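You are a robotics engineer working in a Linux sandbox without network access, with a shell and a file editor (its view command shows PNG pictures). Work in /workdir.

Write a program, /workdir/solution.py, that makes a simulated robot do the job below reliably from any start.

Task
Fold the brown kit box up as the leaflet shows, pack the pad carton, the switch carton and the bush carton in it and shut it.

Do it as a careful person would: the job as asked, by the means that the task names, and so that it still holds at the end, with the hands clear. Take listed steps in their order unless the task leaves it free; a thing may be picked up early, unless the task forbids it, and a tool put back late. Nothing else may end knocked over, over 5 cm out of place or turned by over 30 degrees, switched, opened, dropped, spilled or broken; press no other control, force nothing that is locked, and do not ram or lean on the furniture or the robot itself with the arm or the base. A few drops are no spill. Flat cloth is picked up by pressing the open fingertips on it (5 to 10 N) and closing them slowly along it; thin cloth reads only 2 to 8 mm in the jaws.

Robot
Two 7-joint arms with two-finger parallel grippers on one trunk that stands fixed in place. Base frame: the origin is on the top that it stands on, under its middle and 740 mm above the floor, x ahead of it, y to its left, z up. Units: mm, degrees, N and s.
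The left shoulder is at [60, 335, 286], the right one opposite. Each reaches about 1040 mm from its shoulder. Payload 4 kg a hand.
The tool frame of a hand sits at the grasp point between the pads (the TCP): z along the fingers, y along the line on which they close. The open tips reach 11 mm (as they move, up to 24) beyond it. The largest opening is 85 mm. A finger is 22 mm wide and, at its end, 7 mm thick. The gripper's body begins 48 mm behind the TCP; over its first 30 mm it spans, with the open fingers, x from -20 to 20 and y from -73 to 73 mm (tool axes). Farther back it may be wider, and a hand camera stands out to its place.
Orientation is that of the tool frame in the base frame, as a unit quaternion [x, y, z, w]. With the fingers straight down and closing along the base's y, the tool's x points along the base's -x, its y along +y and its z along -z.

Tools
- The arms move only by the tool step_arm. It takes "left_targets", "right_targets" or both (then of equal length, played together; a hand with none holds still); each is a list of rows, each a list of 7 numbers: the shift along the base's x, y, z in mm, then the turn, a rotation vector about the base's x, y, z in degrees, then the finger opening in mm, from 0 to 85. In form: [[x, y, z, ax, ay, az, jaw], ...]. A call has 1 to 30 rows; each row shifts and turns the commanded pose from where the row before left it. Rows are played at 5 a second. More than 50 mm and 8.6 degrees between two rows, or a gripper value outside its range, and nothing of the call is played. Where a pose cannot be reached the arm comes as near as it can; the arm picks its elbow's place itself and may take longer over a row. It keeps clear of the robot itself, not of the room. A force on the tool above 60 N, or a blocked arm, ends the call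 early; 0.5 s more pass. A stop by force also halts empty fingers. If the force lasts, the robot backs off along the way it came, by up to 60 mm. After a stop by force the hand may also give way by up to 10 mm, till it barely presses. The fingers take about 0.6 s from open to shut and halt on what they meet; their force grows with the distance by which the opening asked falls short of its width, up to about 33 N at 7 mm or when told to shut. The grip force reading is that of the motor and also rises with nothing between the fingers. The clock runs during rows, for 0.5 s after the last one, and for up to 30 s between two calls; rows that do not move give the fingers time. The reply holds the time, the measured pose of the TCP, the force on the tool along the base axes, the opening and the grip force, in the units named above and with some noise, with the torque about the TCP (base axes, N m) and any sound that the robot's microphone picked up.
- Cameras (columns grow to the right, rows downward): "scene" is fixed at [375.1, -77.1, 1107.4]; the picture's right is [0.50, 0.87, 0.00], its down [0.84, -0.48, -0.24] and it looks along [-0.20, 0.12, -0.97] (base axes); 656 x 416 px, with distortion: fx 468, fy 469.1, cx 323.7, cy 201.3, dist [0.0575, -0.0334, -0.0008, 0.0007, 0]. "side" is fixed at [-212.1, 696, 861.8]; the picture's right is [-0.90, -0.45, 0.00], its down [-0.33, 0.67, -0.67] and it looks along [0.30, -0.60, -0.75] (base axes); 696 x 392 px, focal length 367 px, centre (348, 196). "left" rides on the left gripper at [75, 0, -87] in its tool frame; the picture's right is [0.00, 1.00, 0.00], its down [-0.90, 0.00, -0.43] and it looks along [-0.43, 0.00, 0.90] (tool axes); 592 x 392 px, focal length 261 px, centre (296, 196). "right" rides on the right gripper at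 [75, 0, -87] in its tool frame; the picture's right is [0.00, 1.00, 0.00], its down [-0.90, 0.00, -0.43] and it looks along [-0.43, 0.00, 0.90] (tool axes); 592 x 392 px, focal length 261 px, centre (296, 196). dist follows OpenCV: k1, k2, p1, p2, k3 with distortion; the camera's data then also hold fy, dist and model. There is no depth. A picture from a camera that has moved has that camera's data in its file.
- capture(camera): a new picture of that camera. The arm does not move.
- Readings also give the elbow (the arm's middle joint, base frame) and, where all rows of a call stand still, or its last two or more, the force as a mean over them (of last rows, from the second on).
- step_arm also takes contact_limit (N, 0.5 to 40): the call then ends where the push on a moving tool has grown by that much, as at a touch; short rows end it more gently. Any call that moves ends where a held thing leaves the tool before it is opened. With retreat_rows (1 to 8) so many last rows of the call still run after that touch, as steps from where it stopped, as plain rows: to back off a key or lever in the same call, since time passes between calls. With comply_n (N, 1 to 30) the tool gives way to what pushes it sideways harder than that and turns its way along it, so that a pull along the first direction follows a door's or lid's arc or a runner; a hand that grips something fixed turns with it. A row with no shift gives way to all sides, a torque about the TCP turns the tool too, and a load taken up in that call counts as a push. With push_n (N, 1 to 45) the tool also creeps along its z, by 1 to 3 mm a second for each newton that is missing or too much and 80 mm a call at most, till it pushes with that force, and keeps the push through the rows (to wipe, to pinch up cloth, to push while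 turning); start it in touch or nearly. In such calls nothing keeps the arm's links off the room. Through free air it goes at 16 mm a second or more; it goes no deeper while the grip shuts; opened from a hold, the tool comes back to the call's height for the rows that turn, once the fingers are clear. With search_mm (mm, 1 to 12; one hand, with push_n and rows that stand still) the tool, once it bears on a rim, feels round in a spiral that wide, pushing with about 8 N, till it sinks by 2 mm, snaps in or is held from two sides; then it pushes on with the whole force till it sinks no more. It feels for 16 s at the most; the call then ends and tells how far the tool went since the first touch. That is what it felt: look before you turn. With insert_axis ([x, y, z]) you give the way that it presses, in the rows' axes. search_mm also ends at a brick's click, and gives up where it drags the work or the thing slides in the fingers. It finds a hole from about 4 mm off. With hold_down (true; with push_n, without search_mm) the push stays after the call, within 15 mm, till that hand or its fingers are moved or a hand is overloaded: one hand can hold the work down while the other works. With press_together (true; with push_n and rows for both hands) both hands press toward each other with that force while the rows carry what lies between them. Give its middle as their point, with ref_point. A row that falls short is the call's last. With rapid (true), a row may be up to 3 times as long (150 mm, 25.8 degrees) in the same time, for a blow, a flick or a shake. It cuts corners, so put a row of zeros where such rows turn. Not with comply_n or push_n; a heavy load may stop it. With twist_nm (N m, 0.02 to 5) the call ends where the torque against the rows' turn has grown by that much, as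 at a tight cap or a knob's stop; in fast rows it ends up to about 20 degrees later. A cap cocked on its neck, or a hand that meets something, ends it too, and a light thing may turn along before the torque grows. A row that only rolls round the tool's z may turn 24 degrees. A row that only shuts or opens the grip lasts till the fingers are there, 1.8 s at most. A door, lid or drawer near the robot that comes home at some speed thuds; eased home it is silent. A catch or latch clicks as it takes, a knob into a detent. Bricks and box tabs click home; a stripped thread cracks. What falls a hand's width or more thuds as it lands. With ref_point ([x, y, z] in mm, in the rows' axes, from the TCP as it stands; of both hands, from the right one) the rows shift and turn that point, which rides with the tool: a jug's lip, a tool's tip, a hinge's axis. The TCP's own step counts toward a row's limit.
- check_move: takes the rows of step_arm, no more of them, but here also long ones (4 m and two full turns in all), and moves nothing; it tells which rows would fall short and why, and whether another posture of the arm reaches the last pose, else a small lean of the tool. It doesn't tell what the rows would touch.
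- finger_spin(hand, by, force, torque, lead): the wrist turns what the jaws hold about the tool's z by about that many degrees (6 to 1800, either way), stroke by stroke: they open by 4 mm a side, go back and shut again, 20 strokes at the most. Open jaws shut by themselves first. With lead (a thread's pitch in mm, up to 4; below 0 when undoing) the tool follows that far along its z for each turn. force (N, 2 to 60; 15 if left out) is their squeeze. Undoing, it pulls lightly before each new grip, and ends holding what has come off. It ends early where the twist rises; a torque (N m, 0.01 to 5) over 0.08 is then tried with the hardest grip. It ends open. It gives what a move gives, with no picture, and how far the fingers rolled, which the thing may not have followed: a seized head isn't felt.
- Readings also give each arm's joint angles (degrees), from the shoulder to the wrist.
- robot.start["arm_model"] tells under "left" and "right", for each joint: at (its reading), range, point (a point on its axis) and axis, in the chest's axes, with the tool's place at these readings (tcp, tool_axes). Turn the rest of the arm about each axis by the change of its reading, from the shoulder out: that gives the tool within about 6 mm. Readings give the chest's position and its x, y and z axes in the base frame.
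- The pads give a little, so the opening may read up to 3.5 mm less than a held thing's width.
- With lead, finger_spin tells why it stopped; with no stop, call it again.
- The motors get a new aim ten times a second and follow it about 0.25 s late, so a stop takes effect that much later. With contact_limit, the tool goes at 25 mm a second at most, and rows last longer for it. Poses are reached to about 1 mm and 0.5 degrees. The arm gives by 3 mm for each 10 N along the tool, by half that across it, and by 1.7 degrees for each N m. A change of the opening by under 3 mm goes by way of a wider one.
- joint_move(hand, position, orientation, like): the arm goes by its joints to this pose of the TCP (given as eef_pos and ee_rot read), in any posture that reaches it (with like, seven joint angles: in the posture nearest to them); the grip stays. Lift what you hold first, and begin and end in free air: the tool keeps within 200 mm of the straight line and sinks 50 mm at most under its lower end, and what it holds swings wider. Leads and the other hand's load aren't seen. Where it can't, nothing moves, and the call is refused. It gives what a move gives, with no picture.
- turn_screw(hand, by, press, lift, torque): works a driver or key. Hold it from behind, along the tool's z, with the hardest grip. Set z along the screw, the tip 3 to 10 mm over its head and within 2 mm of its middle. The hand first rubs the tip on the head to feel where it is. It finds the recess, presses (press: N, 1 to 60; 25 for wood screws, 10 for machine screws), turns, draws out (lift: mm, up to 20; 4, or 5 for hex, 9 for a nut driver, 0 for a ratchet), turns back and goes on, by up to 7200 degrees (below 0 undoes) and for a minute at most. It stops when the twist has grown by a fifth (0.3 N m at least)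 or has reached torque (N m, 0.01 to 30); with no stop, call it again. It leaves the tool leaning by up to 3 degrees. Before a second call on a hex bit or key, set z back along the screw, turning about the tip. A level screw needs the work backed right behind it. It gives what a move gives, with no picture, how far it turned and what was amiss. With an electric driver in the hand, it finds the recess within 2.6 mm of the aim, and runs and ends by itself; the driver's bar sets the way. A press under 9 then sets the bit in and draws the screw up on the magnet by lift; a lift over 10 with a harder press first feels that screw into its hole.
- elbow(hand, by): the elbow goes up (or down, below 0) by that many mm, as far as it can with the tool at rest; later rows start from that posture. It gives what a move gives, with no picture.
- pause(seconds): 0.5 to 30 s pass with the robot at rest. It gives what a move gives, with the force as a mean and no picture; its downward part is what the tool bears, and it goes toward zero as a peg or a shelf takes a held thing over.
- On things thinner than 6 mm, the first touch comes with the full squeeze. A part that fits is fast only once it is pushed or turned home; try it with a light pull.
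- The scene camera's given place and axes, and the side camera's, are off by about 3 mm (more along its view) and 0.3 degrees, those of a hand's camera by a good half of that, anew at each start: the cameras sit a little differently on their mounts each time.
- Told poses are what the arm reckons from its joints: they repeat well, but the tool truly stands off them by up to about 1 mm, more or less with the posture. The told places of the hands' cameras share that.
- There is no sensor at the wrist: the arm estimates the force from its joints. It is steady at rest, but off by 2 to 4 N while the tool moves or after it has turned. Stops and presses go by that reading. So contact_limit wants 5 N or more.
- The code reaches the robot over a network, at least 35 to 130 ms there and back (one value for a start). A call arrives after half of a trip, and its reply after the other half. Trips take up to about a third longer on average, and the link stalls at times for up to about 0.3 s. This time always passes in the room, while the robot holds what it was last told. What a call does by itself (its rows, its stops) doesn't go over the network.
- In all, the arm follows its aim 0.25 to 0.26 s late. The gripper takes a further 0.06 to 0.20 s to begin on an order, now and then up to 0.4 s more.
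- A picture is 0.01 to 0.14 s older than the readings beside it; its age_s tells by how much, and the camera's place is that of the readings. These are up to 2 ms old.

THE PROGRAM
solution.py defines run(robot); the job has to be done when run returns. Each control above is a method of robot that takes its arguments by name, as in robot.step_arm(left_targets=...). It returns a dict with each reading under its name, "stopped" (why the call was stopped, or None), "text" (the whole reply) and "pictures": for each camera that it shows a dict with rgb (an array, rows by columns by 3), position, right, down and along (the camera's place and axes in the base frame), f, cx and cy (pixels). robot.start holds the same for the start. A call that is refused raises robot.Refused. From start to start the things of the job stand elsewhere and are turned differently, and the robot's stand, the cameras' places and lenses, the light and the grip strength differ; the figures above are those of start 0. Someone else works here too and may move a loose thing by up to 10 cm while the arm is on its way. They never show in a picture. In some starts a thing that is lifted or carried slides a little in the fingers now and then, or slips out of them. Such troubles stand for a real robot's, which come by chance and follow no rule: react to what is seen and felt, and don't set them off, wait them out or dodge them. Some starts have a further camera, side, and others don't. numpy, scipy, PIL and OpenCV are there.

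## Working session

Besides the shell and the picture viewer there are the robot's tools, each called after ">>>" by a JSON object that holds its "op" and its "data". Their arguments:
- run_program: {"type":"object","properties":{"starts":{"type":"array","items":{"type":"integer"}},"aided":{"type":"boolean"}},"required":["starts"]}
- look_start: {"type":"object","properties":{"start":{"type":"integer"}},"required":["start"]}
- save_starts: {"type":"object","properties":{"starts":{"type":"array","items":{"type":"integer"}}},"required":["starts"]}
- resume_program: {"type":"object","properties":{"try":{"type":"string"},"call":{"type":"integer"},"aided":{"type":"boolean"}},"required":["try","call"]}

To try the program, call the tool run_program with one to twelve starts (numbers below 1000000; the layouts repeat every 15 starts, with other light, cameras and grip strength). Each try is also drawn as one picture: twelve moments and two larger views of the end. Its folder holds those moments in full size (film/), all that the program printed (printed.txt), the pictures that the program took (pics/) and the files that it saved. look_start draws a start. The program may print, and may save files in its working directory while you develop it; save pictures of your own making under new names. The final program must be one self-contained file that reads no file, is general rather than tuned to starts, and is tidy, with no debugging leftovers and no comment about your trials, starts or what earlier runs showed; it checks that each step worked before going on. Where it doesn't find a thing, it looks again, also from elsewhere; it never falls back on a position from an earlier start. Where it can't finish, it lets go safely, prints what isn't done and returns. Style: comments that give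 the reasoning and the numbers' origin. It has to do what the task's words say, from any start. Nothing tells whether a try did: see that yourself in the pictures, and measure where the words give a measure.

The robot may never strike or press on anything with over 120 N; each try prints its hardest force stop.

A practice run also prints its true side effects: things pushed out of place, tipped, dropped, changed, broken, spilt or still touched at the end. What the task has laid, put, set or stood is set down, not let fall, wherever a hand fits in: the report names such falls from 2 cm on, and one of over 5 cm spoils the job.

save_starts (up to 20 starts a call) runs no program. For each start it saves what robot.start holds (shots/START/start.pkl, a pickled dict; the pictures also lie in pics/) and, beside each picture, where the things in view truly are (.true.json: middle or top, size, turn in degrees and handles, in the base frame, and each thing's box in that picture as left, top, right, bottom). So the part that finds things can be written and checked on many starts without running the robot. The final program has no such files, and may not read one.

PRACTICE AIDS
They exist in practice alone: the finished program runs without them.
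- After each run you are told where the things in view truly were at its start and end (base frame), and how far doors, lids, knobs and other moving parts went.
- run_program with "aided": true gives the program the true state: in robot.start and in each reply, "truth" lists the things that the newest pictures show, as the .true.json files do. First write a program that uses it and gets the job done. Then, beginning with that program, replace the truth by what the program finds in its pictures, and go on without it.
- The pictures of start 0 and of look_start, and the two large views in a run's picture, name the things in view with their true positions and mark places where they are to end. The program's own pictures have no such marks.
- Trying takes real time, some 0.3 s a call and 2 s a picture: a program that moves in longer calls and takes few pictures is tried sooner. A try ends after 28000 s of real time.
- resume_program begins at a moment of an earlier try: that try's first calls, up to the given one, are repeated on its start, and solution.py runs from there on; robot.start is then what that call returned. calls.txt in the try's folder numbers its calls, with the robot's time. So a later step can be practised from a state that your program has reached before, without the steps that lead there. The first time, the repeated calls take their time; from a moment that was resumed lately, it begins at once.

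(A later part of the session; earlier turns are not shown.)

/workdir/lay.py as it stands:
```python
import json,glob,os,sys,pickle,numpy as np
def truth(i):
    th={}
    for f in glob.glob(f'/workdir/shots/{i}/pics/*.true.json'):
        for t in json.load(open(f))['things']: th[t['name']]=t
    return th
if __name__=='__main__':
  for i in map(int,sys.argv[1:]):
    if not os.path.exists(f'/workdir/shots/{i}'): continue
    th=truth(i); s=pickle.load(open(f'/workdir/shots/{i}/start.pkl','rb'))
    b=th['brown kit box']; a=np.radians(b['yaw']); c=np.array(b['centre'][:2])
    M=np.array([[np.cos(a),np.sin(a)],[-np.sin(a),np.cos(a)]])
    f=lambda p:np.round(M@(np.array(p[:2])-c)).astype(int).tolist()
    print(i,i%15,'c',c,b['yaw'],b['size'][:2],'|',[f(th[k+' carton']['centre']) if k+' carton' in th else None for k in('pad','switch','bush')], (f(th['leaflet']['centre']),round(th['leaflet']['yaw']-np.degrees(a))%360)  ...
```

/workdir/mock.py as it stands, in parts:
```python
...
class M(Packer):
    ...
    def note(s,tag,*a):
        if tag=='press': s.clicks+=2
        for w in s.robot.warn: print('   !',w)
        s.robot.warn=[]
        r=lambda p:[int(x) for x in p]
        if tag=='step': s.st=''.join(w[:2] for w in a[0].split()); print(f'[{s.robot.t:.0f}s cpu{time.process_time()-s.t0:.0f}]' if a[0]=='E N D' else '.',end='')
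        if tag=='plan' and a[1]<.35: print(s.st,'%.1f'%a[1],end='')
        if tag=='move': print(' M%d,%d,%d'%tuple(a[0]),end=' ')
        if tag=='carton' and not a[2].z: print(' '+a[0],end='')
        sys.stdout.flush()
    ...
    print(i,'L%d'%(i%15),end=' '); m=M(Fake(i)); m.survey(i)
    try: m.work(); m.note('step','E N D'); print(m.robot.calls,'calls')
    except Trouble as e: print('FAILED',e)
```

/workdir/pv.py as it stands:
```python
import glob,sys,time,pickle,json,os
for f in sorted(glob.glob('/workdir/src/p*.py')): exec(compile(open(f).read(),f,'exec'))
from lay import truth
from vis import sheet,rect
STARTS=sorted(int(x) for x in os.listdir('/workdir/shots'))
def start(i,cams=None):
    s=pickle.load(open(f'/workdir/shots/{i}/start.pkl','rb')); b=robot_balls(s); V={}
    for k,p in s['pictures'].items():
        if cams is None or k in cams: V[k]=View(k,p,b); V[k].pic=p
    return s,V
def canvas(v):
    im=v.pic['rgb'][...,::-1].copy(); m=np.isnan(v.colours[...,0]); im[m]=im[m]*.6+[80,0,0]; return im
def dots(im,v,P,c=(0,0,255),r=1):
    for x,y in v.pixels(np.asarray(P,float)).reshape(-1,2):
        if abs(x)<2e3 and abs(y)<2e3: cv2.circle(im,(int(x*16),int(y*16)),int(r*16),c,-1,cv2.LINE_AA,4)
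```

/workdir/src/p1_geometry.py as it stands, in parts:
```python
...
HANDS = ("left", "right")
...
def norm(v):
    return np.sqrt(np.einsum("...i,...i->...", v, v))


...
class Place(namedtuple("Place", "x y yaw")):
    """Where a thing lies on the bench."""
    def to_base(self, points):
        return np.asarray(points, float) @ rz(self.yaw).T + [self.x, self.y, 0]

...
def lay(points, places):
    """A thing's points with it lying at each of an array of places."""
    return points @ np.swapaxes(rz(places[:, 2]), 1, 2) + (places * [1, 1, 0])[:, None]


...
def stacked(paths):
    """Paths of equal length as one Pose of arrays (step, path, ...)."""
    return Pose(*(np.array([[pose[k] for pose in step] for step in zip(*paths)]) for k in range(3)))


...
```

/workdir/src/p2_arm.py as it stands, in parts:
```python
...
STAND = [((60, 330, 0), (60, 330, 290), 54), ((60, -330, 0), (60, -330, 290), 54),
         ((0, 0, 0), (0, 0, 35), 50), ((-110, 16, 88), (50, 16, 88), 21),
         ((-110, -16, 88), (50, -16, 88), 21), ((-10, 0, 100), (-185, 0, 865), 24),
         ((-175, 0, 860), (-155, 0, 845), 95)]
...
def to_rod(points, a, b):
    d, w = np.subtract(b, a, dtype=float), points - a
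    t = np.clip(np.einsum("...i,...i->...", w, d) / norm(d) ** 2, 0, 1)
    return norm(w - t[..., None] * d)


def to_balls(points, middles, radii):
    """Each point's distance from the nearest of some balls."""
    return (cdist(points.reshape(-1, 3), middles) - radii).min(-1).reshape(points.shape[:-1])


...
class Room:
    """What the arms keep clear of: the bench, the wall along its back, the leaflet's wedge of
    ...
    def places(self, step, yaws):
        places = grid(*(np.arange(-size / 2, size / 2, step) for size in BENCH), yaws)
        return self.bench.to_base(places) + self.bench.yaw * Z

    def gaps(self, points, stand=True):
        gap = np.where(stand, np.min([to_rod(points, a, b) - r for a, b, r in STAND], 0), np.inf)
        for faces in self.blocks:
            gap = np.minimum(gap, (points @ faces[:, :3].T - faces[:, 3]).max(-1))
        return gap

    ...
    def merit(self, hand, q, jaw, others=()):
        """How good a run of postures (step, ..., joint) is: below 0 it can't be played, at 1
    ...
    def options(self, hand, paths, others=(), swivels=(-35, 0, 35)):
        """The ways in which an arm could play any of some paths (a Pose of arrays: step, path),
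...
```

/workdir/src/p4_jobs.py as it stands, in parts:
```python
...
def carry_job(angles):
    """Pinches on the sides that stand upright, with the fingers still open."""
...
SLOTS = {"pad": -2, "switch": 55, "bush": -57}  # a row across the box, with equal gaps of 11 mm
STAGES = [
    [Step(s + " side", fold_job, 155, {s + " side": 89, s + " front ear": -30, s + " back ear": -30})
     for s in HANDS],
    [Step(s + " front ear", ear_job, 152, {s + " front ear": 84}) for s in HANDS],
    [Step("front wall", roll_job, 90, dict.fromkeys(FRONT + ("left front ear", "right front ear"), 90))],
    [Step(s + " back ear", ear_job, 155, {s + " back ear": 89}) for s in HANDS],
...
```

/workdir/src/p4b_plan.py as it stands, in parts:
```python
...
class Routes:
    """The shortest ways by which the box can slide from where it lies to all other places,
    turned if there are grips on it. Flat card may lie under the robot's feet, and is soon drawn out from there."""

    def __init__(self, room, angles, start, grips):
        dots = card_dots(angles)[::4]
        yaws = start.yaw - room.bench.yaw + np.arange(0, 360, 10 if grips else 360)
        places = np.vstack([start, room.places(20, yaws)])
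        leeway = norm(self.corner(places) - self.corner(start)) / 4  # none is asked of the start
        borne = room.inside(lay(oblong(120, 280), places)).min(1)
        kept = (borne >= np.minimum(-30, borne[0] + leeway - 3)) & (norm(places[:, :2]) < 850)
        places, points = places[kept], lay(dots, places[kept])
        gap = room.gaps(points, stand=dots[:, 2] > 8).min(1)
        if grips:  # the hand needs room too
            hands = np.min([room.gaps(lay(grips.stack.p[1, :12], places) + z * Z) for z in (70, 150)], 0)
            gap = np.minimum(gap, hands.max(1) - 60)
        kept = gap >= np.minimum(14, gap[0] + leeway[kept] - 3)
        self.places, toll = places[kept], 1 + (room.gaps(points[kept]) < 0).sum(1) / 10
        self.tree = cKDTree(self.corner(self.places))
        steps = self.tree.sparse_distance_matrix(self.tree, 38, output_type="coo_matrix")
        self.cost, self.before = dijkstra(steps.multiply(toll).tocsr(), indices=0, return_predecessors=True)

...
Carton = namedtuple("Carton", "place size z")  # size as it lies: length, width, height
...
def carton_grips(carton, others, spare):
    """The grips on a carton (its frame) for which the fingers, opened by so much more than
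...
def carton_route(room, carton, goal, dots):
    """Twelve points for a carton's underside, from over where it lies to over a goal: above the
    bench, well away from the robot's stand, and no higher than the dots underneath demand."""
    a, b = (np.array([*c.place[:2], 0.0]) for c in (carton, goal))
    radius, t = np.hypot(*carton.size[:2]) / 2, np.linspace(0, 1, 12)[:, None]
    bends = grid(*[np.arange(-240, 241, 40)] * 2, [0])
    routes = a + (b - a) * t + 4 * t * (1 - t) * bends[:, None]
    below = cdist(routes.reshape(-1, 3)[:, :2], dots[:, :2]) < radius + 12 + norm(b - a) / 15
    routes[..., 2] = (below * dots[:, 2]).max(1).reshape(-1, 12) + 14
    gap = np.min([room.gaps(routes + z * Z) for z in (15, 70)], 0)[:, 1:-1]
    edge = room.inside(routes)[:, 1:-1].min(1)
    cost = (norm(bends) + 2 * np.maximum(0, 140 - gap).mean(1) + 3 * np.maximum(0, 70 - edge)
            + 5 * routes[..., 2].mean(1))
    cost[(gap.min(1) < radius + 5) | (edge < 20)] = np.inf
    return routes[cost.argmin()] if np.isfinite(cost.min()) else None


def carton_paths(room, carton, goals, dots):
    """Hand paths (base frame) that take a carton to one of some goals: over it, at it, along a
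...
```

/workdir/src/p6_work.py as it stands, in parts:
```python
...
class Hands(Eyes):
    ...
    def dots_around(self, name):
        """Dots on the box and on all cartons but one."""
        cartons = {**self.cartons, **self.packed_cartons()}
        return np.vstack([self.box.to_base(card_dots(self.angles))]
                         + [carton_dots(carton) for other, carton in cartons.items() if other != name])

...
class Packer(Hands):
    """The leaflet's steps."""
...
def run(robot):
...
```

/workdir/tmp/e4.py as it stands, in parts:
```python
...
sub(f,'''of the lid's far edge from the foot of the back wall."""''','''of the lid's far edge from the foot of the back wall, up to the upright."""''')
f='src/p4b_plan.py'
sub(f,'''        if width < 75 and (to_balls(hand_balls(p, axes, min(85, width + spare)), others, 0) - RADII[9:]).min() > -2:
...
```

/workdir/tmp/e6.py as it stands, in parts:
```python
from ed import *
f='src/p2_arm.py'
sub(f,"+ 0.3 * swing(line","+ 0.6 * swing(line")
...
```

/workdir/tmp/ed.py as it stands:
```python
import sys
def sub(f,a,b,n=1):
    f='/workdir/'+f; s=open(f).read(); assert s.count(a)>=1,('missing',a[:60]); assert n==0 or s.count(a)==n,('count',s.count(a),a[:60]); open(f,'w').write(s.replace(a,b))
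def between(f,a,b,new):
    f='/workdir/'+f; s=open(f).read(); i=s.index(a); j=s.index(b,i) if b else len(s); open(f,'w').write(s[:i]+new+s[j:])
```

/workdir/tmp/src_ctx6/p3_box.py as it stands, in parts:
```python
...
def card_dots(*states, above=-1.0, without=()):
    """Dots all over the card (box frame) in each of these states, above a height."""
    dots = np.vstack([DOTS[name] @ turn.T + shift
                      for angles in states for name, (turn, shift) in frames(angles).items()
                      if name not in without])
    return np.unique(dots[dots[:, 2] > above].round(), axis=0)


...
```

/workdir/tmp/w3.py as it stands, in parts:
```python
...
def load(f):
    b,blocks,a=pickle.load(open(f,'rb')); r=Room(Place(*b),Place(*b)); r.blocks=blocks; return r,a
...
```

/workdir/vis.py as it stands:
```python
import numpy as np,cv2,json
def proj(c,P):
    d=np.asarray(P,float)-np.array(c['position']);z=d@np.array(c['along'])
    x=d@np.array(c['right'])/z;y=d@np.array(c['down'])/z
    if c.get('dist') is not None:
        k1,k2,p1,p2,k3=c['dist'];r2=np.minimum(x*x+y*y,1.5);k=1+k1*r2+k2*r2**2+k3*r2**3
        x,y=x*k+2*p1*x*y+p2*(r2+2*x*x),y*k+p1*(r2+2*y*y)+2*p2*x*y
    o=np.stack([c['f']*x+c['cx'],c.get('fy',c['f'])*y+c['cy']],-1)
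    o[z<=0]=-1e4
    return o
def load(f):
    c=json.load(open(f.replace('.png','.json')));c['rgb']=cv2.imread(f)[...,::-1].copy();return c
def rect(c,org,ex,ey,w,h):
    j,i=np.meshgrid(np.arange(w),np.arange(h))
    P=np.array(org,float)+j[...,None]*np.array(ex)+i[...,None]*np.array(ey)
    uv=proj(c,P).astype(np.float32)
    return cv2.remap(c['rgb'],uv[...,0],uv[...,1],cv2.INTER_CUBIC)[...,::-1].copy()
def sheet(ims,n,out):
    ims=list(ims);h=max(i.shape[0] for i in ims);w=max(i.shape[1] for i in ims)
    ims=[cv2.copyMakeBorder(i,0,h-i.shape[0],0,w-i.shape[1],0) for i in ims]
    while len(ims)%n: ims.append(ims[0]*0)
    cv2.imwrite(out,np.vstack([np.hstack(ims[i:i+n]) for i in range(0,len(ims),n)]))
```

>>> {"op": "run_program", "data": {"starts": [45,25,23,28,21,22,29,60], "aided": true}}

```text
start 45: the program did not end by itself; ended at 104 s after 59 calls; force stops 0; side effects: kit box is still touched; picture: runs/040_start45/film.png
truly, at the start (base frame, mm): brown kit box middle [52.0, 162.0, 2.0], turned -4.0 degrees; pad carton middle [25.0, -186.0, 10.0], turned 47.0 degrees; brown kit box inside top [52.0, 163.0, 3.0], turned -4.0 degrees; switch carton middle [191.0, -61.0, 13.0], turned 117.0 degrees; bush carton middle [140.0, -169.0, 10.0], turned -41.0 degrees; brown kit box right side middle [175.0, 152.0, 2.0], turned to 0.0 degrees (shut 90.0, open 0.0); brown kit box right front ear middle [166.0, 40.0, 2.0], turned to -0.0 degrees (shut 90.0, open 0.0); brown kit box right back ear middle [183.0, 265.0, 2.0], turned to 0.0 degrees (shut 90.0, open 0.0)
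truly, at the end (base frame, mm): brown kit box middle [51.0, 162.0, 2.0], turned -4.0 degrees; pad carton middle [25.0, -186.0, 10.0], turned 47.0 degrees; brown kit box inside top [51.0, 163.0, 3.0], turned -4.0 degrees; switch carton middle [191.0, -61.0, 13.0], turned 117.0 degrees; bush carton middle [140.0, -169.0, 10.0], turned -41.0 degrees; brown kit box front wall middle [43.0, 49.0, 2.0], turned to 0.0 degrees (shut 90.0, open 0.0); brown kit box right side middle [147.0, 155.0, 28.0], turned to 90.3 degrees (shut 90.0, open 0.0); brown kit box right back ear middle [170.0, 261.0, 28.0], turned to -34.2 degrees (shut 90.0, open 0.0); brown kit box wall top middle [41.0, 19.0, 2.0], turned to -0.0 degrees (shut 90.0, open 0.0); brown kit box left side middle [-72.0, 170.0, 2.0], turned to 0.1 degrees (shut 90.0, open 0.0); brown kit box left front ear middle [-80.0, 58.0, 2.0], turned to 0.0 degrees (shut 90.0, open 0.0); brown kit box back wall middle [58.0, 275.0, 2.0], turned to 0.1 degrees (shut 90.0, open 0.0); brown kit box right front ear middle [156.0, 47.0, 28.0], turned to -34.2 degrees (shut 90.0, open 0.0); brown kit box inner wall middle [39.0, -10.0, 2.0], turned to -0.0 degrees (shut 90.0, open 0.0); brown kit box left back ear middle [-65.0, 282.0, 2.0], turned to 0.1 degrees (shut 90.0, open 0.0); brown kit box right lid wing middle [178.0, 378.0, 2.0], turned to 0.0 degrees (shut 90.0, open 0.0)
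truly, parts that move: brown kit box right side turns from 90 (shut) to 0 (open) degrees: 0 at the start, 0 to 157.8 on the way, 90.3 at the end; brown kit box right front ear turns from 90 (shut) to 0 (open) degrees: -0 at the start, -68.1 to -0 on the way, -34.2 at the end; brown kit box right back ear turns from 90 (shut) to 0 (open) degrees: 0 at the start, -68 to 0 on the way, -34.2 at the end; brown kit box front wall turns from 90 (shut) to 0 (open) degrees: -0 at the start, -0 to -0 on the way, 0 at the end; brown kit box wall top turns from 90 (shut) to 0 (open) degrees: -0 at the start, -0 to -0 on the way, -0 at the end; brown kit box inner wall turns from 90 (shut) to 0 (open) degrees: -0 at the start, -0 to -0 on the way, -0 at the end; brown kit box left front ear turns from 90 (shut) to 0 (open) degrees: -0 at the start, -0 to -0 on the way, 0 at the end; brown kit box left side turns from 90 (shut) to 0 (open) degrees: 0 at the start, 0 to 0.1 on the way, 0.1 at the end

start 25: the program did not end by itself; ended at 110 s after 62 calls; force stops 0; side effects: kit box is still touched; picture: runs/040_start25/film.png
truly, at the start (base frame, mm): brown kit box middle [55.0, 159.0, 2.0], turned 3.0 degrees; pad carton middle [79.0, -111.0, 10.0], turned -3.0 degrees; brown kit box inside top [55.0, 161.0, 3.0], turned 3.0 degrees; switch carton middle [156.0, -178.0, 13.0], turned -178.0 degrees; bush carton middle [215.0, -42.0, 10.0], turned -39.0 degrees; brown kit box right front ear middle [184.0, 54.0, 2.0], turned to -0.0 degrees (shut 90.0, open 0.0); brown kit box right back ear middle [172.0, 278.0, 2.0], turned to 0.0 degrees (shut 90.0, open 0.0); brown kit box right side middle [178.0, 166.0, 2.0], turned to 0.0 degrees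 (shut 90.0, open 0.0); brown kit box right lid wing middle [156.0, 390.0, 2.0], turned to 0.0 degrees (shut 90.0, open 0.0); brown kit box inner wall middle [64.0, -13.0, 2.0], turned to -0.0 degrees (shut 90.0, open 0.0); brown kit box wall top middle [63.0, 17.0, 2.0], turned to -0.0 degrees (shut 90.0, open 0.0); brown kit box front wall middle [61.0, 46.0, 2.0], turned to -0.0 degrees (shut 90.0, open 0.0)
truly, at the end (base frame, mm): brown kit box middle [51.0, 160.0, 1.0], turned 2.0 degrees; pad carton middle [79.0, -111.0, 10.0], turned -3.0 degrees; brown kit box inside top [51.0, 162.0, 3.0], turned 2.0 degrees; switch carton middle [156.0, -178.0, 13.0], turned -178.0 degrees; bush carton middle [215.0, -42.0, 10.0], turned -39.0 degrees; brown kit box back wall middle [47.0, 273.0, 2.0], turned to 0.2 degrees (shut 90.0, open 0.0); brown kit box left side middle [-72.0, 155.0, 2.0], turned to 0.1 degrees (shut 90.0, open 0.0); brown kit box right side middle [147.0, 163.0, 28.0], turned to 91.2 degrees (shut 90.0, open 0.0); brown kit box left back ear middle [-76.0, 268.0, 2.0], turned to 0.1 degrees (shut 90.0, open 0.0); brown kit box right front ear middle [168.0, 57.0, 28.0], turned to -35.3 degrees (shut 90.0, open 0.0); brown kit box right back ear middle [160.0, 271.0, 28.0], turned to -35.3 degrees (shut 90.0, open 0.0); brown kit box front wall middle [55.0, 47.0, 2.0], turned to 0.1 degrees (shut 90.0, open 0.0); brown kit box left front ear middle [-68.0, 43.0, 2.0], turned to -0.0 degrees (shut 90.0, open 0.0); brown kit box lid middle [43.0, 381.0, 2.0], turned to -0.2 degrees (shut 90.0, open 0.0); brown kit box wall top middle [56.0, 17.0, 2.0], turned to -0.0 degrees (shut 90.0, open 0.0); brown kit box left lid wing middle [-70.0, 380.0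, 2.0], turned to 0.0 degrees (shut 90.0, open 0.0)
truly, parts that move: brown kit box right front ear turns from 90 (shut) to 0 (open) degrees: -0 at the start, -67.3 to -0 on the way, -35.3 at the end; brown kit box right back ear turns from 90 (shut) to 0 (open) degrees: 0 at the start, -67.3 to 0.1 on the way, -35.3 at the end; brown kit box right side turns from 90 (shut) to 0 (open) degrees: 0 at the start, 0 to 157.6 on the way, 91.2 at the end; brown kit box right lid wing turns from 90 (shut) to 0 (open) degrees: 0 at the start, 0 to 0 on the way, 0 at the end; brown kit box inner wall turns from 90 (shut) to 0 (open) degrees: -0 at the start, -0 to -0 on the way, -0 at the end; brown kit box wall top turns from 90 (shut) to 0 (open) degrees: -0 at the start, -0 to -0 on the way, -0 at the end; brown kit box front wall turns from 90 (shut) to 0 (open) degrees: -0 at the start, -0 to 0.2 on the way, 0.1 at the end; brown kit box left side turns from 90 (shut) to 0 (open) degrees: 0 at the start, 0 to 0.1 on the way, 0.1 at the end

start 23: the program ran to its end; ended at 1043 s after 609 calls; force stops 0; side effects: none; picture: runs/040_start23/film.png
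truly, at the start (base frame, mm): brown kit box middle [190.0, 145.0, 2.0], turned -24.0 degrees; pad carton middle [162.0, -244.0, 10.0], turned 0.0 degrees; brown kit box inside top [191.0, 146.0, 3.0], turned -24.0 degrees; switch carton middle [184.0, -125.0, 13.0], turned -37.0 degrees; bush carton middle [280.0, -118.0, 10.0], turned 89.0 degrees; brown kit box right back ear middle [348.0, 198.0, 2.0], turned to 0.0 degrees (shut 90.0, open 0.0); brown kit box right side middle [303.0, 95.0, 2.0], turned to 0.0 degrees (shut 90.0, open 0.0); brown kit box right lid wing middle [384.0, 305.0, 2.0], turned to 0.0 degrees (shut 90.0, open 0.0); brown kit box right front ear middle [257.0, -8.0, 2.0], turned to -0.0 degrees (shut 90.0, open 0.0); brown kit box back wall middle [236.0, 248.0, 2.0], turned to -0.0 degrees (shut 90.0, open 0.0); brown kit box lid middle [279.0, 347.0, 2.0], turned to -0.0 degrees (shut 90.0, open 0.0); brown kit box front wall middle [144.0, 41.0, 2.0], turned to -0.0 degrees (shut 90.0, open 0.0); brown kit box lid flap middle [321.0, 442.0, 2.0], turned to 0.0 degrees (shut 90.0, open 0.0); brown kit box wall top middle [132.0, 14.0, 2.0], turned to -0.0 degrees (shut 90.0, open 0.0); brown kit box inner wall middle [120.0, -13.0, 2.0], turned to -0.0 degrees (shut 90.0, open 0.0); brown kit box left back ear middle [123.0, 298.0, 2.0], turned to 0.0 degrees (shut 90.0, open 0.0)
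truly, at the end (base frame, mm): brown kit box middle [181.0, 107.0, 2.0], turned -117.0 degrees; brown kit box back wall middle [259.0, 67.0, 28.0], turned to 87.7 degrees (shut 90.0, open 0.0); brown kit box left lid wing middle [226.0, 185.0, 32.0], turned to 94.1 degrees (shut 90.0, open 0.0); brown kit box left side middle [225.0, 193.0, 28.0], turned to 89.6 degrees (shut 90.0, open 0.0); brown kit box lid middle [187.0, 104.0, 52.0], turned to 93.8 degrees (shut 90.0, open 0.0); brown kit box right lid wing middle [143.0, 25.0, 32.0], turned to 95.2 degrees (shut 90.0, open 0.0); brown kit box wall top middle [106.0, 145.0, 55.0], turned to 85.4 degrees (shut 90.0, open 0.0); brown kit box right side middle [137.0, 21.0, 28.0], turned to 89.8 degrees (shut 90.0, open 0.0); brown kit box lid flap middle [114.0, 141.0, 28.0], turned to 86.0 degrees (shut 90.0, open 0.0); brown kit box inner wall middle [110.0, 143.0, 29.0], turned to 93.8 degrees (shut 90.0, open 0.0); brown kit box front wall middle [103.0, 146.0, 28.0], turned to 89.5 degrees (shut 90.0, open 0.0)
truly, parts that move: brown kit box right back ear turns from 90 (shut) to 0 (open) degrees: 0 at the start, -68.8 to 152.4 on the way, 89.5 at the end; brown kit box right side turns from 90 (shut) to 0 (open) degrees: 0 at the start, 0 to 158 on the way, 89.8 at the end; brown kit box right lid wing turns from 90 (shut) to 0 (open) degrees: 0 at the start, 0 to 164.2 on the way, 95.2 at the end; brown kit box right front ear turns from 90 (shut) to 0 (open) degrees: -0 at the start, -68.9 to 145.9 on the way, 89.6 at the end; brown kit box back wall turns from 90 (shut) to 0 (open) degrees: -0 at the start, -0.2 to 90.5 on the way, 87.7 at the end; brown kit box lid turns from 90 (shut) to 0 (open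) degrees: -0 at the start, -0.5 to 93.8 on the way, 93.8 at the end; brown kit box front wall turns from 90 (shut) to 0 (open) degrees: -0 at the start, -0.1 to 90.6 on the way, 89.5 at the end; brown kit box lid flap turns from 90 (shut) to 0 (open) degrees: 0 at the start, 0 to 108.4 on the way, 86 at the end
Trying again, as the switch carton didn't get to its place.
Trying again, as the left arm finds no free way.

start 28: the program ran to its end; ended at 988 s after 611 calls; force stops 0; side effects: none; picture: runs/040_start28/film.png
truly, at the start (base frame, mm): brown kit box middle [206.0, 135.0, 2.0], turned -12.0 degrees; pad carton middle [80.0, -203.0, 10.0], turned -146.0 degrees; brown kit box inside top [206.0, 137.0, 3.0], turned -12.0 degrees; switch carton middle [175.0, -103.0, 13.0], turned 60.0 degrees; bush carton middle [221.0, -196.0, 10.0], turned 143.0 degrees; brown kit box right back ear middle [350.0, 219.0, 2.0], turned to 0.0 degrees (shut 90.0, open 0.0); brown kit box right side middle [326.0, 109.0, 2.0], turned to -0.0 degrees (shut 90.0, open 0.0); brown kit box right lid wing middle [364.0, 330.0, 2.0], turned to 0.0 degrees (shut 90.0, open 0.0); brown kit box right front ear middle [301.0, -1.0, 2.0], turned to -0.0 degrees (shut 90.0, open 0.0); brown kit box back wall middle [230.0, 246.0, 2.0], turned to -0.0 degrees (shut 90.0, open 0.0); brown kit box lid middle [253.0, 351.0, 2.0], turned to -0.0 degrees (shut 90.0, open 0.0); brown kit box front wall middle [181.0, 25.0, 2.0], turned to -0.0 degrees (shut 90.0, open 0.0); brown kit box wall top middle [175.0, -4.0, 2.0], turned to -0.0 degrees (shut 90.0, open 0.0)
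truly, at the end (base frame, mm): brown kit box middle [141.0, 142.0, 2.0], turned -107.0 degrees; brown kit box back wall middle [225.0, 117.0, 28.0], turned to 87.7 degrees (shut 90.0, open 0.0); brown kit box right back ear middle [201.0, 54.0, 28.0], turned to 89.5 degrees (shut 90.0, open 0.0); brown kit box lid middle [147.0, 140.0, 53.0], turned to 93.2 degrees (shut 90.0, open 0.0); brown kit box left lid wing middle [170.0, 227.0, 33.0], turned to 95.7 degrees (shut 90.0, open 0.0); brown kit box left side middle [168.0, 235.0, 28.0], turned to 89.7 degrees (shut 90.0, open 0.0); brown kit box right lid wing middle [119.0, 55.0, 33.0], turned to 96.0 degrees (shut 90.0, open 0.0); brown kit box right side middle [113.0, 49.0, 28.0], turned to 89.6 degrees (shut 90.0, open 0.0)
truly, parts that move: brown kit box right back ear turns from 90 (shut) to 0 (open) degrees: 0 at the start, -69.1 to 149.1 on the way, 89.5 at the end; brown kit box right side turns from 90 (shut) to 0 (open) degrees: -0 at the start, -0 to 158.1 on the way, 89.6 at the end; brown kit box right lid wing turns from 90 (shut) to 0 (open) degrees: 0 at the start, 0 to 166 on the way, 96 at the end; brown kit box right front ear turns from 90 (shut) to 0 (open) degrees: -0 at the start, -69.2 to 145.2 on the way, 89.6 at the end; brown kit box back wall turns from 90 (shut) to 0 (open) degrees: -0 at the start, -0.2 to 90.5 on the way, 87.7 at the end; brown kit box lid turns from 90 (shut) to 0 (open) degrees: -0 at the start, -0.4 to 93.2 on the way, 93.2 at the end; brown kit box front wall turns from 90 (shut) to 0 (open) degrees: -0 at the start, -0.1 to 90.6 on the way, 89.5 at the end; brown kit box wall top turns from 90 (shut) to 0 (open) degrees: -0 at the start, -0 to 88.9 on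 the way, 86.8 at the end
Trying again, as no arm reaches.

start 21: the simulator could not run this start; take another

start 22: the program ran to its end; ended at 793 s after 524 calls; force stops 0; side effects: none; picture: runs/040_start22/film.png
truly, at the start (base frame, mm): brown kit box middle [300.0, 343.0, 2.0], turned 154.0 degrees; pad carton middle [535.0, 515.0, 10.0], turned -132.0 degrees; brown kit box inside top [300.0, 342.0, 3.0], turned 154.0 degrees; switch carton middle [350.0, 633.0, 13.0], turned -20.0 degrees; bush carton middle [431.0, 579.0, 10.0], turned -130.0 degrees; leaflet middle [503.0, 133.0, 133.0], turned -126.0 degrees; brown kit box left lid wing middle [302.0, 92.0, 2.0], turned to 0.0 degrees (shut 90.0, open 0.0); brown kit box inner wall middle [377.0, 498.0, 2.0], turned to -0.0 degrees (shut 90.0, open 0.0); brown kit box wall top middle [364.0, 472.0, 2.0], turned to -0.0 degrees (shut 90.0, open 0.0); brown kit box left back ear middle [361.0, 188.0, 2.0], turned to 0.0 degrees (shut 90.0, open 0.0); brown kit box front wall middle [351.0, 445.0, 2.0], turned to -0.0 degrees (shut 90.0, open 0.0); brown kit box lid middle [202.0, 145.0, 2.0], turned to 0.0 degrees (shut 90.0, open 0.0); brown kit box right front ear middle [240.0, 499.0, 2.0], turned to -0.0 degrees (shut 90.0, open 0.0); brown kit box left front ear middle [460.0, 390.0, 2.0], turned to -0.0 degrees (shut 90.0, open 0.0); brown kit box lid flap middle [156.0, 52.0, 2.0], turned to 0.0 degrees (shut 90.0, open 0.0); brown kit box back wall middle [250.0, 242.0, 2.0], turned to -0.0 degrees (shut 90.0, open 0.0)
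truly, at the end (base frame, mm): brown kit box middle [247.0, 227.0, 2.0], turned -4.0 degrees; brown kit box inside top [247.0, 229.0, 3.0], turned -4.0 degrees; leaflet middle [503.0, 133.0, 133.0], turned -126.0 degrees; brown kit box wall top middle [241.0, 144.0, 55.0], turned to 87.5 degrees (shut 90.0, open 0.0); brown kit box front wall middle [241.0, 140.0, 28.0], turned to 89.5 degrees (shut 90.0, open 0.0); brown kit box inner wall middle [241.0, 147.0, 29.0], turned to 91.8 degrees (shut 90.0, open 0.0); brown kit box lid flap middle [242.0, 152.0, 30.0], turned to 86.6 degrees (shut 90.0, open 0.0); brown kit box right lid wing middle [337.0, 225.0, 33.0], turned to 95.1 degrees (shut 90.0, open 0.0); brown kit box right side middle [343.0, 220.0, 28.0], turned to 89.6 degrees (shut 90.0, open 0.0); brown kit box lid middle [247.0, 234.0, 53.0], turned to 93.2 degrees (shut 90.0, open 0.0); brown kit box left side middle [150.0, 233.0, 28.0], turned to 89.4 degrees (shut 90.0, open 0.0); brown kit box back wall middle [253.0, 314.0, 28.0], turned to 87.7 degrees (shut 90.0, open 0.0)
truly, parts that move: brown kit box left lid wing turns from 90 (shut) to 0 (open) degrees: 0 at the start, 0 to 160 on the way, 93 at the end; brown kit box inner wall turns from 90 (shut) to 0 (open) degrees: -0 at the start, -0 to 125.8 on the way, 91.8 at the end; brown kit box wall top turns from 90 (shut) to 0 (open) degrees: -0 at the start, -0 to 90.5 on the way, 87.5 at the end; brown kit box left back ear turns from 90 (shut) to 0 (open) degrees: 0 at the start, -68 to 151 on the way, 89.5 at the end; brown kit box front wall turns from 90 (shut) to 0 (open) degrees: -0 at the start, -0.1 to 90.6 on the way, 89.5 at the end; brown kit box lid turns from 90 (shut)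 to 0 (open) degrees: 0 at the start, -0.5 to 93.2 on the way, 93.2 at the end; brown kit box right front ear turns from 90 (shut) to 0 (open) degrees: -0 at the start, -60 to 144.3 on the way, 89.6 at the end; brown kit box left front ear turns from 90 (shut) to 0 (open) degrees: -0 at the start, -68.1 to 145.6 on the way, 89.6 at the end

start 29: the program ran to its end; ended at 1018 s after 673 calls; force stops 0; side effects: none; picture: runs/040_start29/film.png
truly, at the start (base frame, mm): brown kit box middle [259.0, 337.0, 2.0], turned 135.0 degrees; pad carton middle [569.0, 566.0, 10.0], turned -11.0 degrees; brown kit box inside top [258.0, 336.0, 3.0], turned 135.0 degrees; switch carton middle [304.0, 617.0, 13.0], turned 110.0 degrees; bush carton middle [398.0, 576.0, 10.0], turned -79.0 degrees; leaflet middle [407.0, 44.0, 133.0], turned -152.0 degrees; brown kit box inner wall middle [380.0, 459.0, 2.0], turned to -0.0 degrees (shut 90.0, open 0.0); brown kit box wall top middle [360.0, 438.0, 2.0], turned to -0.0 degrees (shut 90.0, open 0.0); brown kit box front wall middle [339.0, 417.0, 2.0], turned to -0.0 degrees (shut 90.0, open 0.0); brown kit box left front ear middle [425.0, 330.0, 2.0], turned to -0.0 degrees (shut 90.0, open 0.0); brown kit box left back ear middle [267.0, 170.0, 2.0], turned to 0.0 degrees (shut 90.0, open 0.0); brown kit box right front ear middle [251.0, 503.0, 2.0], turned to -0.0 degrees (shut 90.0, open 0.0); brown kit box left lid wing middle [180.0, 98.0, 2.0], turned to 0.0 degrees (shut 90.0, open 0.0); brown kit box left side middle [346.0, 250.0, 2.0], turned to 0.0 degrees (shut 90.0, open 0.0); brown kit box back wall middle [179.0, 256.0, 2.0], turned to -0.0 degrees (shut 90.0, open 0.0);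 brown kit box right side middle [171.0, 424.0, 2.0], turned to 0.0 degrees (shut 90.0, open 0.0)
truly, at the end (base frame, mm): brown kit box inside top [379.0, 369.0, 3.0], turned -2.0 degrees; leaflet middle [407.0, 44.0, 133.0], turned -152.0 degrees; brown kit box right back ear middle [449.0, 449.0, 28.0], turned to 89.5 degrees (shut 90.0, open 0.0); brown kit box back wall middle [382.0, 455.0, 28.0], turned to 87.7 degrees (shut 90.0, open 0.0); brown kit box lid middle [380.0, 374.0, 53.0], turned to 93.4 degrees (shut 90.0, open 0.0); brown kit box right lid wing middle [470.0, 369.0, 32.0], turned to 95.2 degrees (shut 90.0, open 0.0); brown kit box right side middle [476.0, 365.0, 28.0], turned to 89.9 degrees (shut 90.0, open 0.0); brown kit box wall top middle [377.0, 284.0, 55.0], turned to 89.7 degrees (shut 90.0, open 0.0); brown kit box left lid wing middle [289.0, 374.0, 32.0], turned to 94.1 degrees (shut 90.0, open 0.0); brown kit box lid flap middle [377.0, 292.0, 29.0], turned to 86.4 degrees (shut 90.0, open 0.0); brown kit box left side middle [283.0, 370.0, 28.0], turned to 89.5 degrees (shut 90.0, open 0.0); brown kit box inner wall middle [377.0, 287.0, 28.0], turned to 89.6 degrees (shut 90.0, open 0.0); brown kit box front wall middle [377.0, 280.0, 28.0], turned to 89.5 degrees (shut 90.0, open 0.0)
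truly, parts that move: brown kit box inner wall turns from 90 (shut) to 0 (open) degrees: -0 at the start, -0 to 126.3 on the way, 89.6 at the end; brown kit box wall top turns from 90 (shut) to 0 (open) degrees: -0 at the start, -0 to 92.6 on the way, 89.7 at the end; brown kit box front wall turns from 90 (shut) to 0 (open) degrees: -0 at the start, -0.1 to 90.6 on the way, 89.5 at the end; brown kit box left front ear turns from 90 (shut) to 0 (open) degrees: -0 at the start, -61.2 to 146.5 on the way, 89.6 at the end; brown kit box left back ear turns from 90 (shut) to 0 (open) degrees: 0 at the start, -61.2 to 151.9 on the way, 89.5 at the end; brown kit box right front ear turns from 90 (shut) to 0 (open) degrees: -0 at the start, -64 to 146.7 on the way, 89.6 at the end; brown kit box left lid wing turns from 90 (shut) to 0 (open) degrees: 0 at the start, 0 to 162.7 on the way, 94.1 at the end; brown kit box left side turns from 90 (shut) to 0 (open) degrees: 0 at the start, 0 to 155.8 on the way, 89.5 at the end
Trying again, as the switch carton didn't get to its place.
Trying again, as the pad carton didn't get to its place.
Trying again, as the bush carton didn't get to its place.

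start 60: the program did not end by itself; ended at 110 s after 59 calls; force stops 0; side effects: kit box is still touched; picture: runs/040_start60/film.png
truly, at the start (base frame, mm): brown kit box middle [52.0, 162.0, 2.0], turned -4.0 degrees; pad carton middle [25.0, -186.0, 10.0], turned 47.0 degrees; brown kit box inside top [52.0, 163.0, 3.0], turned -4.0 degrees; switch carton middle [191.0, -61.0, 13.0], turned 117.0 degrees; bush carton middle [140.0, -169.0, 10.0], turned -41.0 degrees; brown kit box right side middle [175.0, 152.0, 2.0], turned to 0.0 degrees (shut 90.0, open 0.0); brown kit box right front ear middle [166.0, 40.0, 2.0], turned to -0.0 degrees (shut 90.0, open 0.0); brown kit box right back ear middle [183.0, 265.0, 2.0], turned to 0.0 degrees (shut 90.0, open 0.0)
truly, at the end (base frame, mm): brown kit box middle [51.0, 162.0, 2.0], turned -4.0 degrees; pad carton middle [25.0, -186.0, 10.0], turned 47.0 degrees; brown kit box inside top [51.0, 163.0, 3.0], turned -4.0 degrees; switch carton middle [191.0, -61.0, 13.0], turned 117.0 degrees; bush carton middle [140.0, -169.0, 10.0], turned -41.0 degrees; brown kit box front wall middle [43.0, 49.0, 2.0], turned to 0.0 degrees (shut 90.0, open 0.0); brown kit box right side middle [147.0, 155.0, 28.0], turned to 90.4 degrees (shut 90.0, open 0.0); brown kit box right back ear middle [171.0, 261.0, 28.0], turned to -34.3 degrees (shut 90.0, open 0.0); brown kit box wall top middle [41.0, 19.0, 2.0], turned to -0.0 degrees (shut 90.0, open 0.0); brown kit box left side middle [-72.0, 170.0, 2.0], turned to 0.1 degrees (shut 90.0, open 0.0); brown kit box left front ear middle [-80.0, 58.0, 2.0], turned to 0.0 degrees (shut 90.0, open 0.0); brown kit box back wall middle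 [59.0, 275.0, 2.0], turned to 0.1 degrees (shut 90.0, open 0.0); brown kit box right front ear middle [156.0, 47.0, 28.0], turned to -34.3 degrees (shut 90.0, open 0.0); brown kit box inner wall middle [39.0, -11.0, 2.0], turned to -0.0 degrees (shut 90.0, open 0.0); brown kit box left back ear middle [-64.0, 282.0, 2.0], turned to 0.1 degrees (shut 90.0, open 0.0); brown kit box right lid wing middle [179.0, 378.0, 2.0], turned to 0.0 degrees (shut 90.0, open 0.0)
truly, parts that move: brown kit box right side turns from 90 (shut) to 0 (open) degrees: 0 at the start, 0 to 157.8 on the way, 90.4 at the end; brown kit box right front ear turns from 90 (shut) to 0 (open) degrees: -0 at the start, -68.1 to -0 on the way, -34.3 at the end; brown kit box right back ear turns from 90 (shut) to 0 (open) degrees: 0 at the start, -68 to 0 on the way, -34.3 at the end; brown kit box front wall turns from 90 (shut) to 0 (open) degrees: -0 at the start, -0 to -0 on the way, 0 at the end; brown kit box wall top turns from 90 (shut) to 0 (open) degrees: -0 at the start, -0 to -0 on the way, -0 at the end; brown kit box inner wall turns from 90 (shut) to 0 (open) degrees: -0 at the start, -0 to -0 on the way, -0 at the end; brown kit box left front ear turns from 90 (shut) to 0 (open) degrees: -0 at the start, -0 to -0 on the way, 0 at the end; brown kit box left side turns from 90 (shut) to 0 (open) degrees: 0 at the start, 0 to 0.1 on the way, 0.1 at the end
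```

```bash
cd /workdir; cat runs/040_start45/printed.txt; tail -c 200 runs/040_start45/log.txt; ls -l --time-style=full-iso runs/040_start45 | cut -c24-; free -m; cat /sys/fs/cgroup/memory.events /sys/fs/cgroup/memory.max 2>/dev/null | tr '\n' ' '; dmesg 2>/dev/null | tail -3; ./an 040_start2[2389]; cat tmp/mall.txt; cat > tmp/r1.py <<'EOF'
from pv import *
import resource
room=Room(*map(Place._make,json.load(open('tmp/rooms.json'))['0'])); A=STAGES[0][1].result; t=time.time()
r=Routes(room,A,Place(51,162,-4),carry_job(A)); print(time.time()-t,resource.getrusage(0).ru_maxrss//1000,'MB',len(r.places),np.isfinite(r.cost).sum())
EOF
./py tmp/r1.py
```

```text
bench [-85, 150, 90] scene right left side (ERR bush [5, -7, -180] ) (bush#17 [-6, 7, 179] )
#17 t16 risi [51, 160, -5] r4 h92 0.6 -> risi=21 g20 | top F[7,-8,13] -> risi=158 -> risi=90 g90
t    1092 1970-01-01 00:00:00.000000000 +0000 calls.txt
t    4096 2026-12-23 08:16:44.620112923 +0000 film
t 1499029 1970-01-01 00:00:00.000000000 +0000 film.png
t     189 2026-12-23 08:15:58.468114996 +0000 log.txt
t    4096 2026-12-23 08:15:54.942301265 +0000 pics
t       0 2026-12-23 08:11:17.600216380 +0000 printed.txt
t  118052 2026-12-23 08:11:17.244631592 +0000 solution.py
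               total        used        free      shared  buff/cache   available
Mem:            3984         343        3122          13         752        3641
Swap:              0           0           0
start22 side #205 M [246,237,356] | #479 li li=93 fl=87 g89 | DONE t793
start23 side #17 risi box [-8,2,-3] | #54 M [231,165,-16] | #157 frwa box [-2,-6,-1] | #235 M [145,125,253] | #473 sw {#485 row 18 (left hand): the held thing left the tool; the comma } | #491 RETRY the switch carton didn't get to its place | #535 M [179,105,243] | #535 RETRY the left arm finds no free way | #547 M [185,105,243] | #564 li li=94 fl=86 g88 | DONE t1043
start28 side #17 risi box [-5,1,-2] | #54 M [245,169,-15] | #249 M [151,133,243] | #373 fl ERR [-2,-4,2] | #484 RETRY no arm reaches | #484 M [145,141,-106] | #559 li g88 | DONE t988
start29 side #52 M [464,400,476] | #205 frwa at [0,-6,-2] at [-1,-7,-2] at [-1,-7,-2] box [6,3,-1] | #251 lebaea box [-6,-8,0] | #280 M [407,343,393] | #311 RETRY the switch carton didn't get to its place | #311 M [415,351,391] bush#311 [-8,20 | #406 lewi box [1,-2,-4] | #505 pa {#521 row 10 (left hand): the held thing left the tool; the comma } | #527 RETRY the pad carton didn't get to its place | #571 bu {#582 row 17 (left hand): the held thing left the tool; the comma } | #588 RETRY the bush carton didn't get to its place | #610 M [379,372,358] | #625 li li=93 fl=86 g88 | DONE t1018
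30 L0 . M219,69,176  pad switch bush....   ! engage:66 rows room35 arm35 j1 miss0 q6 16
 M138,150,225 ..ribaea 0.3...... switchTrying again, as no arm reaches.
 M112,158,222 . switchTrying again, as no arm reaches.
 M172,158,182  switch. switch. bush.[954s cpu194]469 calls
45 L0 . M215,60,175  pad switch bush....frwa 0.3 M187,-25,196 ... M119,-105,-142 .... pad.. M87,-165,-98 .[863s cpu229]425 calls
60 L0 . M225,-86,-3  pad switch bush.... M116,-151,310 ..lebaea 0.2...... switch..[732s cpu122]360 calls
75 L0 . M230,-91,-3  pad switch bush...lefrea 0.3. M109,-136,300 .......Trying again, as there is no spot for the pad carton.
 M121,-144,271 ... bush.[791s cpu145]386 calls
25 L10 . M217,-85,4  pad switch bush.... M150,-144,320  pad. M111,-123,302 ....... M116,-144,274 . bush.[828s cpu216]410 calls
40 L10 . M220,-101,2  pad switch bush...lefrea 0.2. M113,-147,322  pad.55 L10 . M214,67,175  pad switch bush.... M146,140,221 ..ribaea 0.2. M114,154,-130 ..... switchTrying again, as no arm reaches.
 M178,161,185  switch. switchTrying again, as no arm reaches.
 M198,181,-179 ...[919s cpu236]453 calls
17 L2 . M223,-94,0 ...lefrea 0.3. M139,-153,312 ..lebaea 0.1...... switch. bush M111,-113,303 .[695s cpu141]347 calls
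47 L2 . M219,-99,1 ...lefrea 0.3. M110,-116,300 ....... pad. switch M138,-138,276 ..[683s cpu125]337 calls
27 L12 . M247,184,349    ! withdraw:166 rows room92 arm-2 j48 miss0 q6 63
..... M266,-49,0  bush.........[649s cpu115]321 calls
57 L12 . M238,168,345 ..... M154,141,251 .....   ! raise_back:389 rows room98 arm60 j1 miss0 q6 74
   ! raise_back:393 rows room111 arm60 j-0 miss0 q6 92
.   ! <genexpr>:350 hop room143 arm53 j-0 miss0 q6 78
...[602s cpu117]297 calls
23 L8 . M240,167,-13 ..... M257,-70,-4  switch bush........ bush.[665s cpu111]333 calls
38 L8 . M240,175,-13 ..... M140,166,237  bush...... pad. switchTrying again, as no arm reaches.
 M120,166,226 . switchTrying again, as no arm reaches.
 M200,206,191 . switchTrying again, as no arm reaches.
 M180,186,186 . switchTrying again, as no arm reaches.
 M212,186,-173 . switchTrying again, as no arm reaches.
 M220,206,182 . switchTrying again, as no arm reaches.
 M200,206,-167 . switchTrying again, as no arm reaches.
 M220,206,182 . switchTrying again, as no arm reaches.
 M200,206,-167 . switchTrying again, as no arm reaches.
 M220,206,182 . switchFAILED no arm reaches
28 L13 . M240,170,-11 ....frwa 0.1. M139,131,256 .........[613s cpu110]302 calls
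43 L13 ... M233,188,-5 ... M154,118,244 .........[608s cpu106]301 calls
24 L9 . M237,163,-14 ..... M263,-16,5  bush........ bushTrying again, as no arm reaches.
 M223,-16,1 . bushTrying again, as no arm reaches.
 M223,3,355 ..[704s cpu138]356 calls
9.744884729385376 1582 MB 9454 9427
```

```bash
cd /workdir
cat > tmp/e7.py <<'EOF'
from ed import *
f='src/p4b_plan.py'
between(f,"        places, points = places[kept], lay(dots","        self.tree = cKDTree",'''        places, leeway = places[kept], leeway[kept]
        gap, toll = np.hstack([hindrance(part) for part in np.array_split(places, len(places) // 500 + 1)])
        kept = gap >= np.minimum(14, gap[0] + leeway - 3)
        self.places, toll = places[kept], toll[kept]
''')
sub(f,'''        dots = card_dots(angles)[::4]
''','''        def hindrance(places):
            """The least gap round the card and a hand on it, and a toll for card under the feet."""
            points = lay(dots, places)
            fixed, stand = room.gaps(points, stand=False), to_stand(points)
            gap = np.where(dots[:, 2] > 8, np.minimum(fixed, stand), fixed).min(1)
            if grips:
                hands = np.min([room.gaps(lay(grips.stack.p[1, :12], places) + z * Z) for z in (70, 150)], 0)
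                gap = np.minimum(gap, hands.max(1) - 60)
            return gap, 1 + (stand < 0).sum(1) / 10

        dots = card_dots(angles)[::4]
''')
sub(f,'''    turned if there are grips on it. Flat card may lie under the robot's feet, and is soon drawn out from there."""''','''    turned if there are grips on it. Flat card may lie under the robot's feet, and is soon drawn
    out from there."""''')
between(f,"    below = cdist(routes","    gap = np.min([room.gaps(routes",'''    away = cdist(routes.reshape(-1, 3)[:, :2], dots[:, :2]) - 12 - norm(b - a) / 15
    under_hand = np.interp(away, (radius, radius + 1, 75, 105, 106), (0, 45, 60, 85, 500))  # its outline
    routes[..., 2] = np.maximum(0, (dots[:, 2] - under_hand).max(1)).reshape(-1, 12) + 14
''')
f='src/p2_arm.py'
sub(f,"        gap = np.where(stand, np.min([to_rod(points, a, b) - r for a, b, r in STAND], 0), np.inf)\n","        gap = to_stand(points) if stand else np.inf\n")
sub(f,'''def to_balls(''','''def to_stand(points):
    return np.min([to_rod(points, a, b) - r for a, b, r in STAND], 0)


def to_balls(''')
sub('mock.py',"        if tag=='press':","        if tag=='retry': pickle.dump((tuple(s.room.bench),s.room.blocks,tuple(s.box),s.angles,[{k:(tuple(c.place),*c[1:]) for k,c in d.items()} for d in(s.cartons,s.packed)],s.robot.q),open('tmp/retry%s.pkl'%sys.argv[1],'wb'))\n        if tag=='press':")
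sub('mock.py',"print(m.robot.calls,'calls')","print(m.robot.calls,'calls',__import__('resource').getrusage(0).ru_maxrss//1000,'MB')")
EOF
./py tmp/e7.py; ./py tmp/r1.py; timeout 560 ./mm 38 24 30 55
```

```text
4.941779613494873 125 MB 9454 9427
38 L8 . M240,175,-13 ..... M140,166,237  bush........ M200,166,191 .[664s cpu117]329 calls 226 MB
24 L9 . M237,163,-14 ..... M263,-16,5  bush.........[633s cpu102]315 calls 220 MB
30 L0 . M219,69,176  pad switch bush....   ! engage:66 rows room35 arm35 j1 miss0 q6 16
 M138,150,225 ..ribaea 0.3...... switchTrying again, as no arm reaches.
 M112,158,222 . switch. bush M172,150,182 .[910s cpu150]442 calls 210 MB
55 L10 . M214,67,175  pad switch bush.... M146,140,221 ..ribaea 0.2. M114,154,-130 ..... switchTrying again, as no arm reaches.
 M92,152,220 . switchTrying again, as no arm reaches.
 M106,160,210 . switch. bush M106,148,-130 .[973s cpu215]478 calls 220 MB
```

```bash
cd /workdir && cat > tmp/k1.py <<'EOF'
from pv import *
I=lambda p:str(np.round(p).astype(int).tolist()).replace(' ','')
for i in sys.argv[1:]:
    b,blocks,box,A,(C,P),q=pickle.load(open('tmp/retry%s.pkl'%i,'rb')); e=Packer.__new__(Packer); e.room=r=Room(Place(*b),Place(*b)); r.blocks=blocks; e.box=Place(*box); e.angles=A
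    e.cartons,e.packed=({k:Carton(Place(*c[0]),*c[1:]) for k,c in d.items()} for d in(C,P)); print(I(box),{k:I(c.place) for k,c in e.cartons.items()})
    n='switch'; slot=e.box.to_base((SLOTS[n],3,0)); G=[Carton(Place(*slot[:2],e.box.yaw+t),e.cartons[n].size,3) for t in(90,-90)]; d=e.dots_around(n)
    print(I(slot),len(carton_grips(e.cartons[n],d,14)),list(carton_grips(G[0],d,6))); rt=carton_route(r,e.cartons[n],G[0],d); print(rt is not None and I(rt[::2]))
    paths,ends=carton_paths(r,e.cartons[n],G,d); print(len(paths))
    for h in HANDS: print(h,[round(r.options(h,stacked([p[k:k+1] for p in paths])).merit.max(initial=0),1).item() for k in range(15)],r.options(h,stacked(paths)).merit.max(initial=0))
EOF
./py tmp/k1.py 30 55
```

```text
[134,154,-133] {'switch': '[140,-125,207]', 'bush': '[-137,-372,-86]'}
[99,112,0] 23 [(0, 90), (0, 270), (12, 90), (12, 270), (-12, 90), (-12, 270), (24, 90), (-24, 270), (-36, 270)]
[[140,-125,101],[156,-201,14],[162,-224,14],[157,-194,14],[142,-111,113],[116,24,101]]
19
left [1.0, 1.0, 1.0, 1.0, 1.0, 1.0, 1.0, 1.0, 1.0, 1.0, 1.0, 1.0, 0.9, 1.0, 0.0] 0.03146591900576154
right [1.0, 0.6, 1.0, 0.4, 0.3, 0.5, 1.0, 1.0, 1.0, 1.0, 1.0, 1.0, 0.9, 1.0, 1.0] 0.03143173987225681
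[92,153,-140] {'switch': '[89,-125,-223]', 'bush': '[208,601,6]'}
[52,115,0] 21 [(0, 90), (0, 270), (12, 90), (12, 270), (-12, 90), (-12, 270), (24, 90), (-24, 270), (-36, 270)]
[[89,-125,127],[106,14,146],[112,111,68],[108,165,36],[94,177,69],[69,146,36]]
8
left [1.0, 0.9, 1.0, 1.0, 1.0, 1.0, 1.0, 0.6, 1.0, 1.0, 1.0, 0.7, 0.0, 0.5, 0.1] 0.0
right [0.0, 0.0, 0.6, 1.0, 1.0, 1.0, 1.0, 1.0, 1.0, 1.0, 1.0, 1.0, 1.0, 1.0, 1.0] 0.0
```

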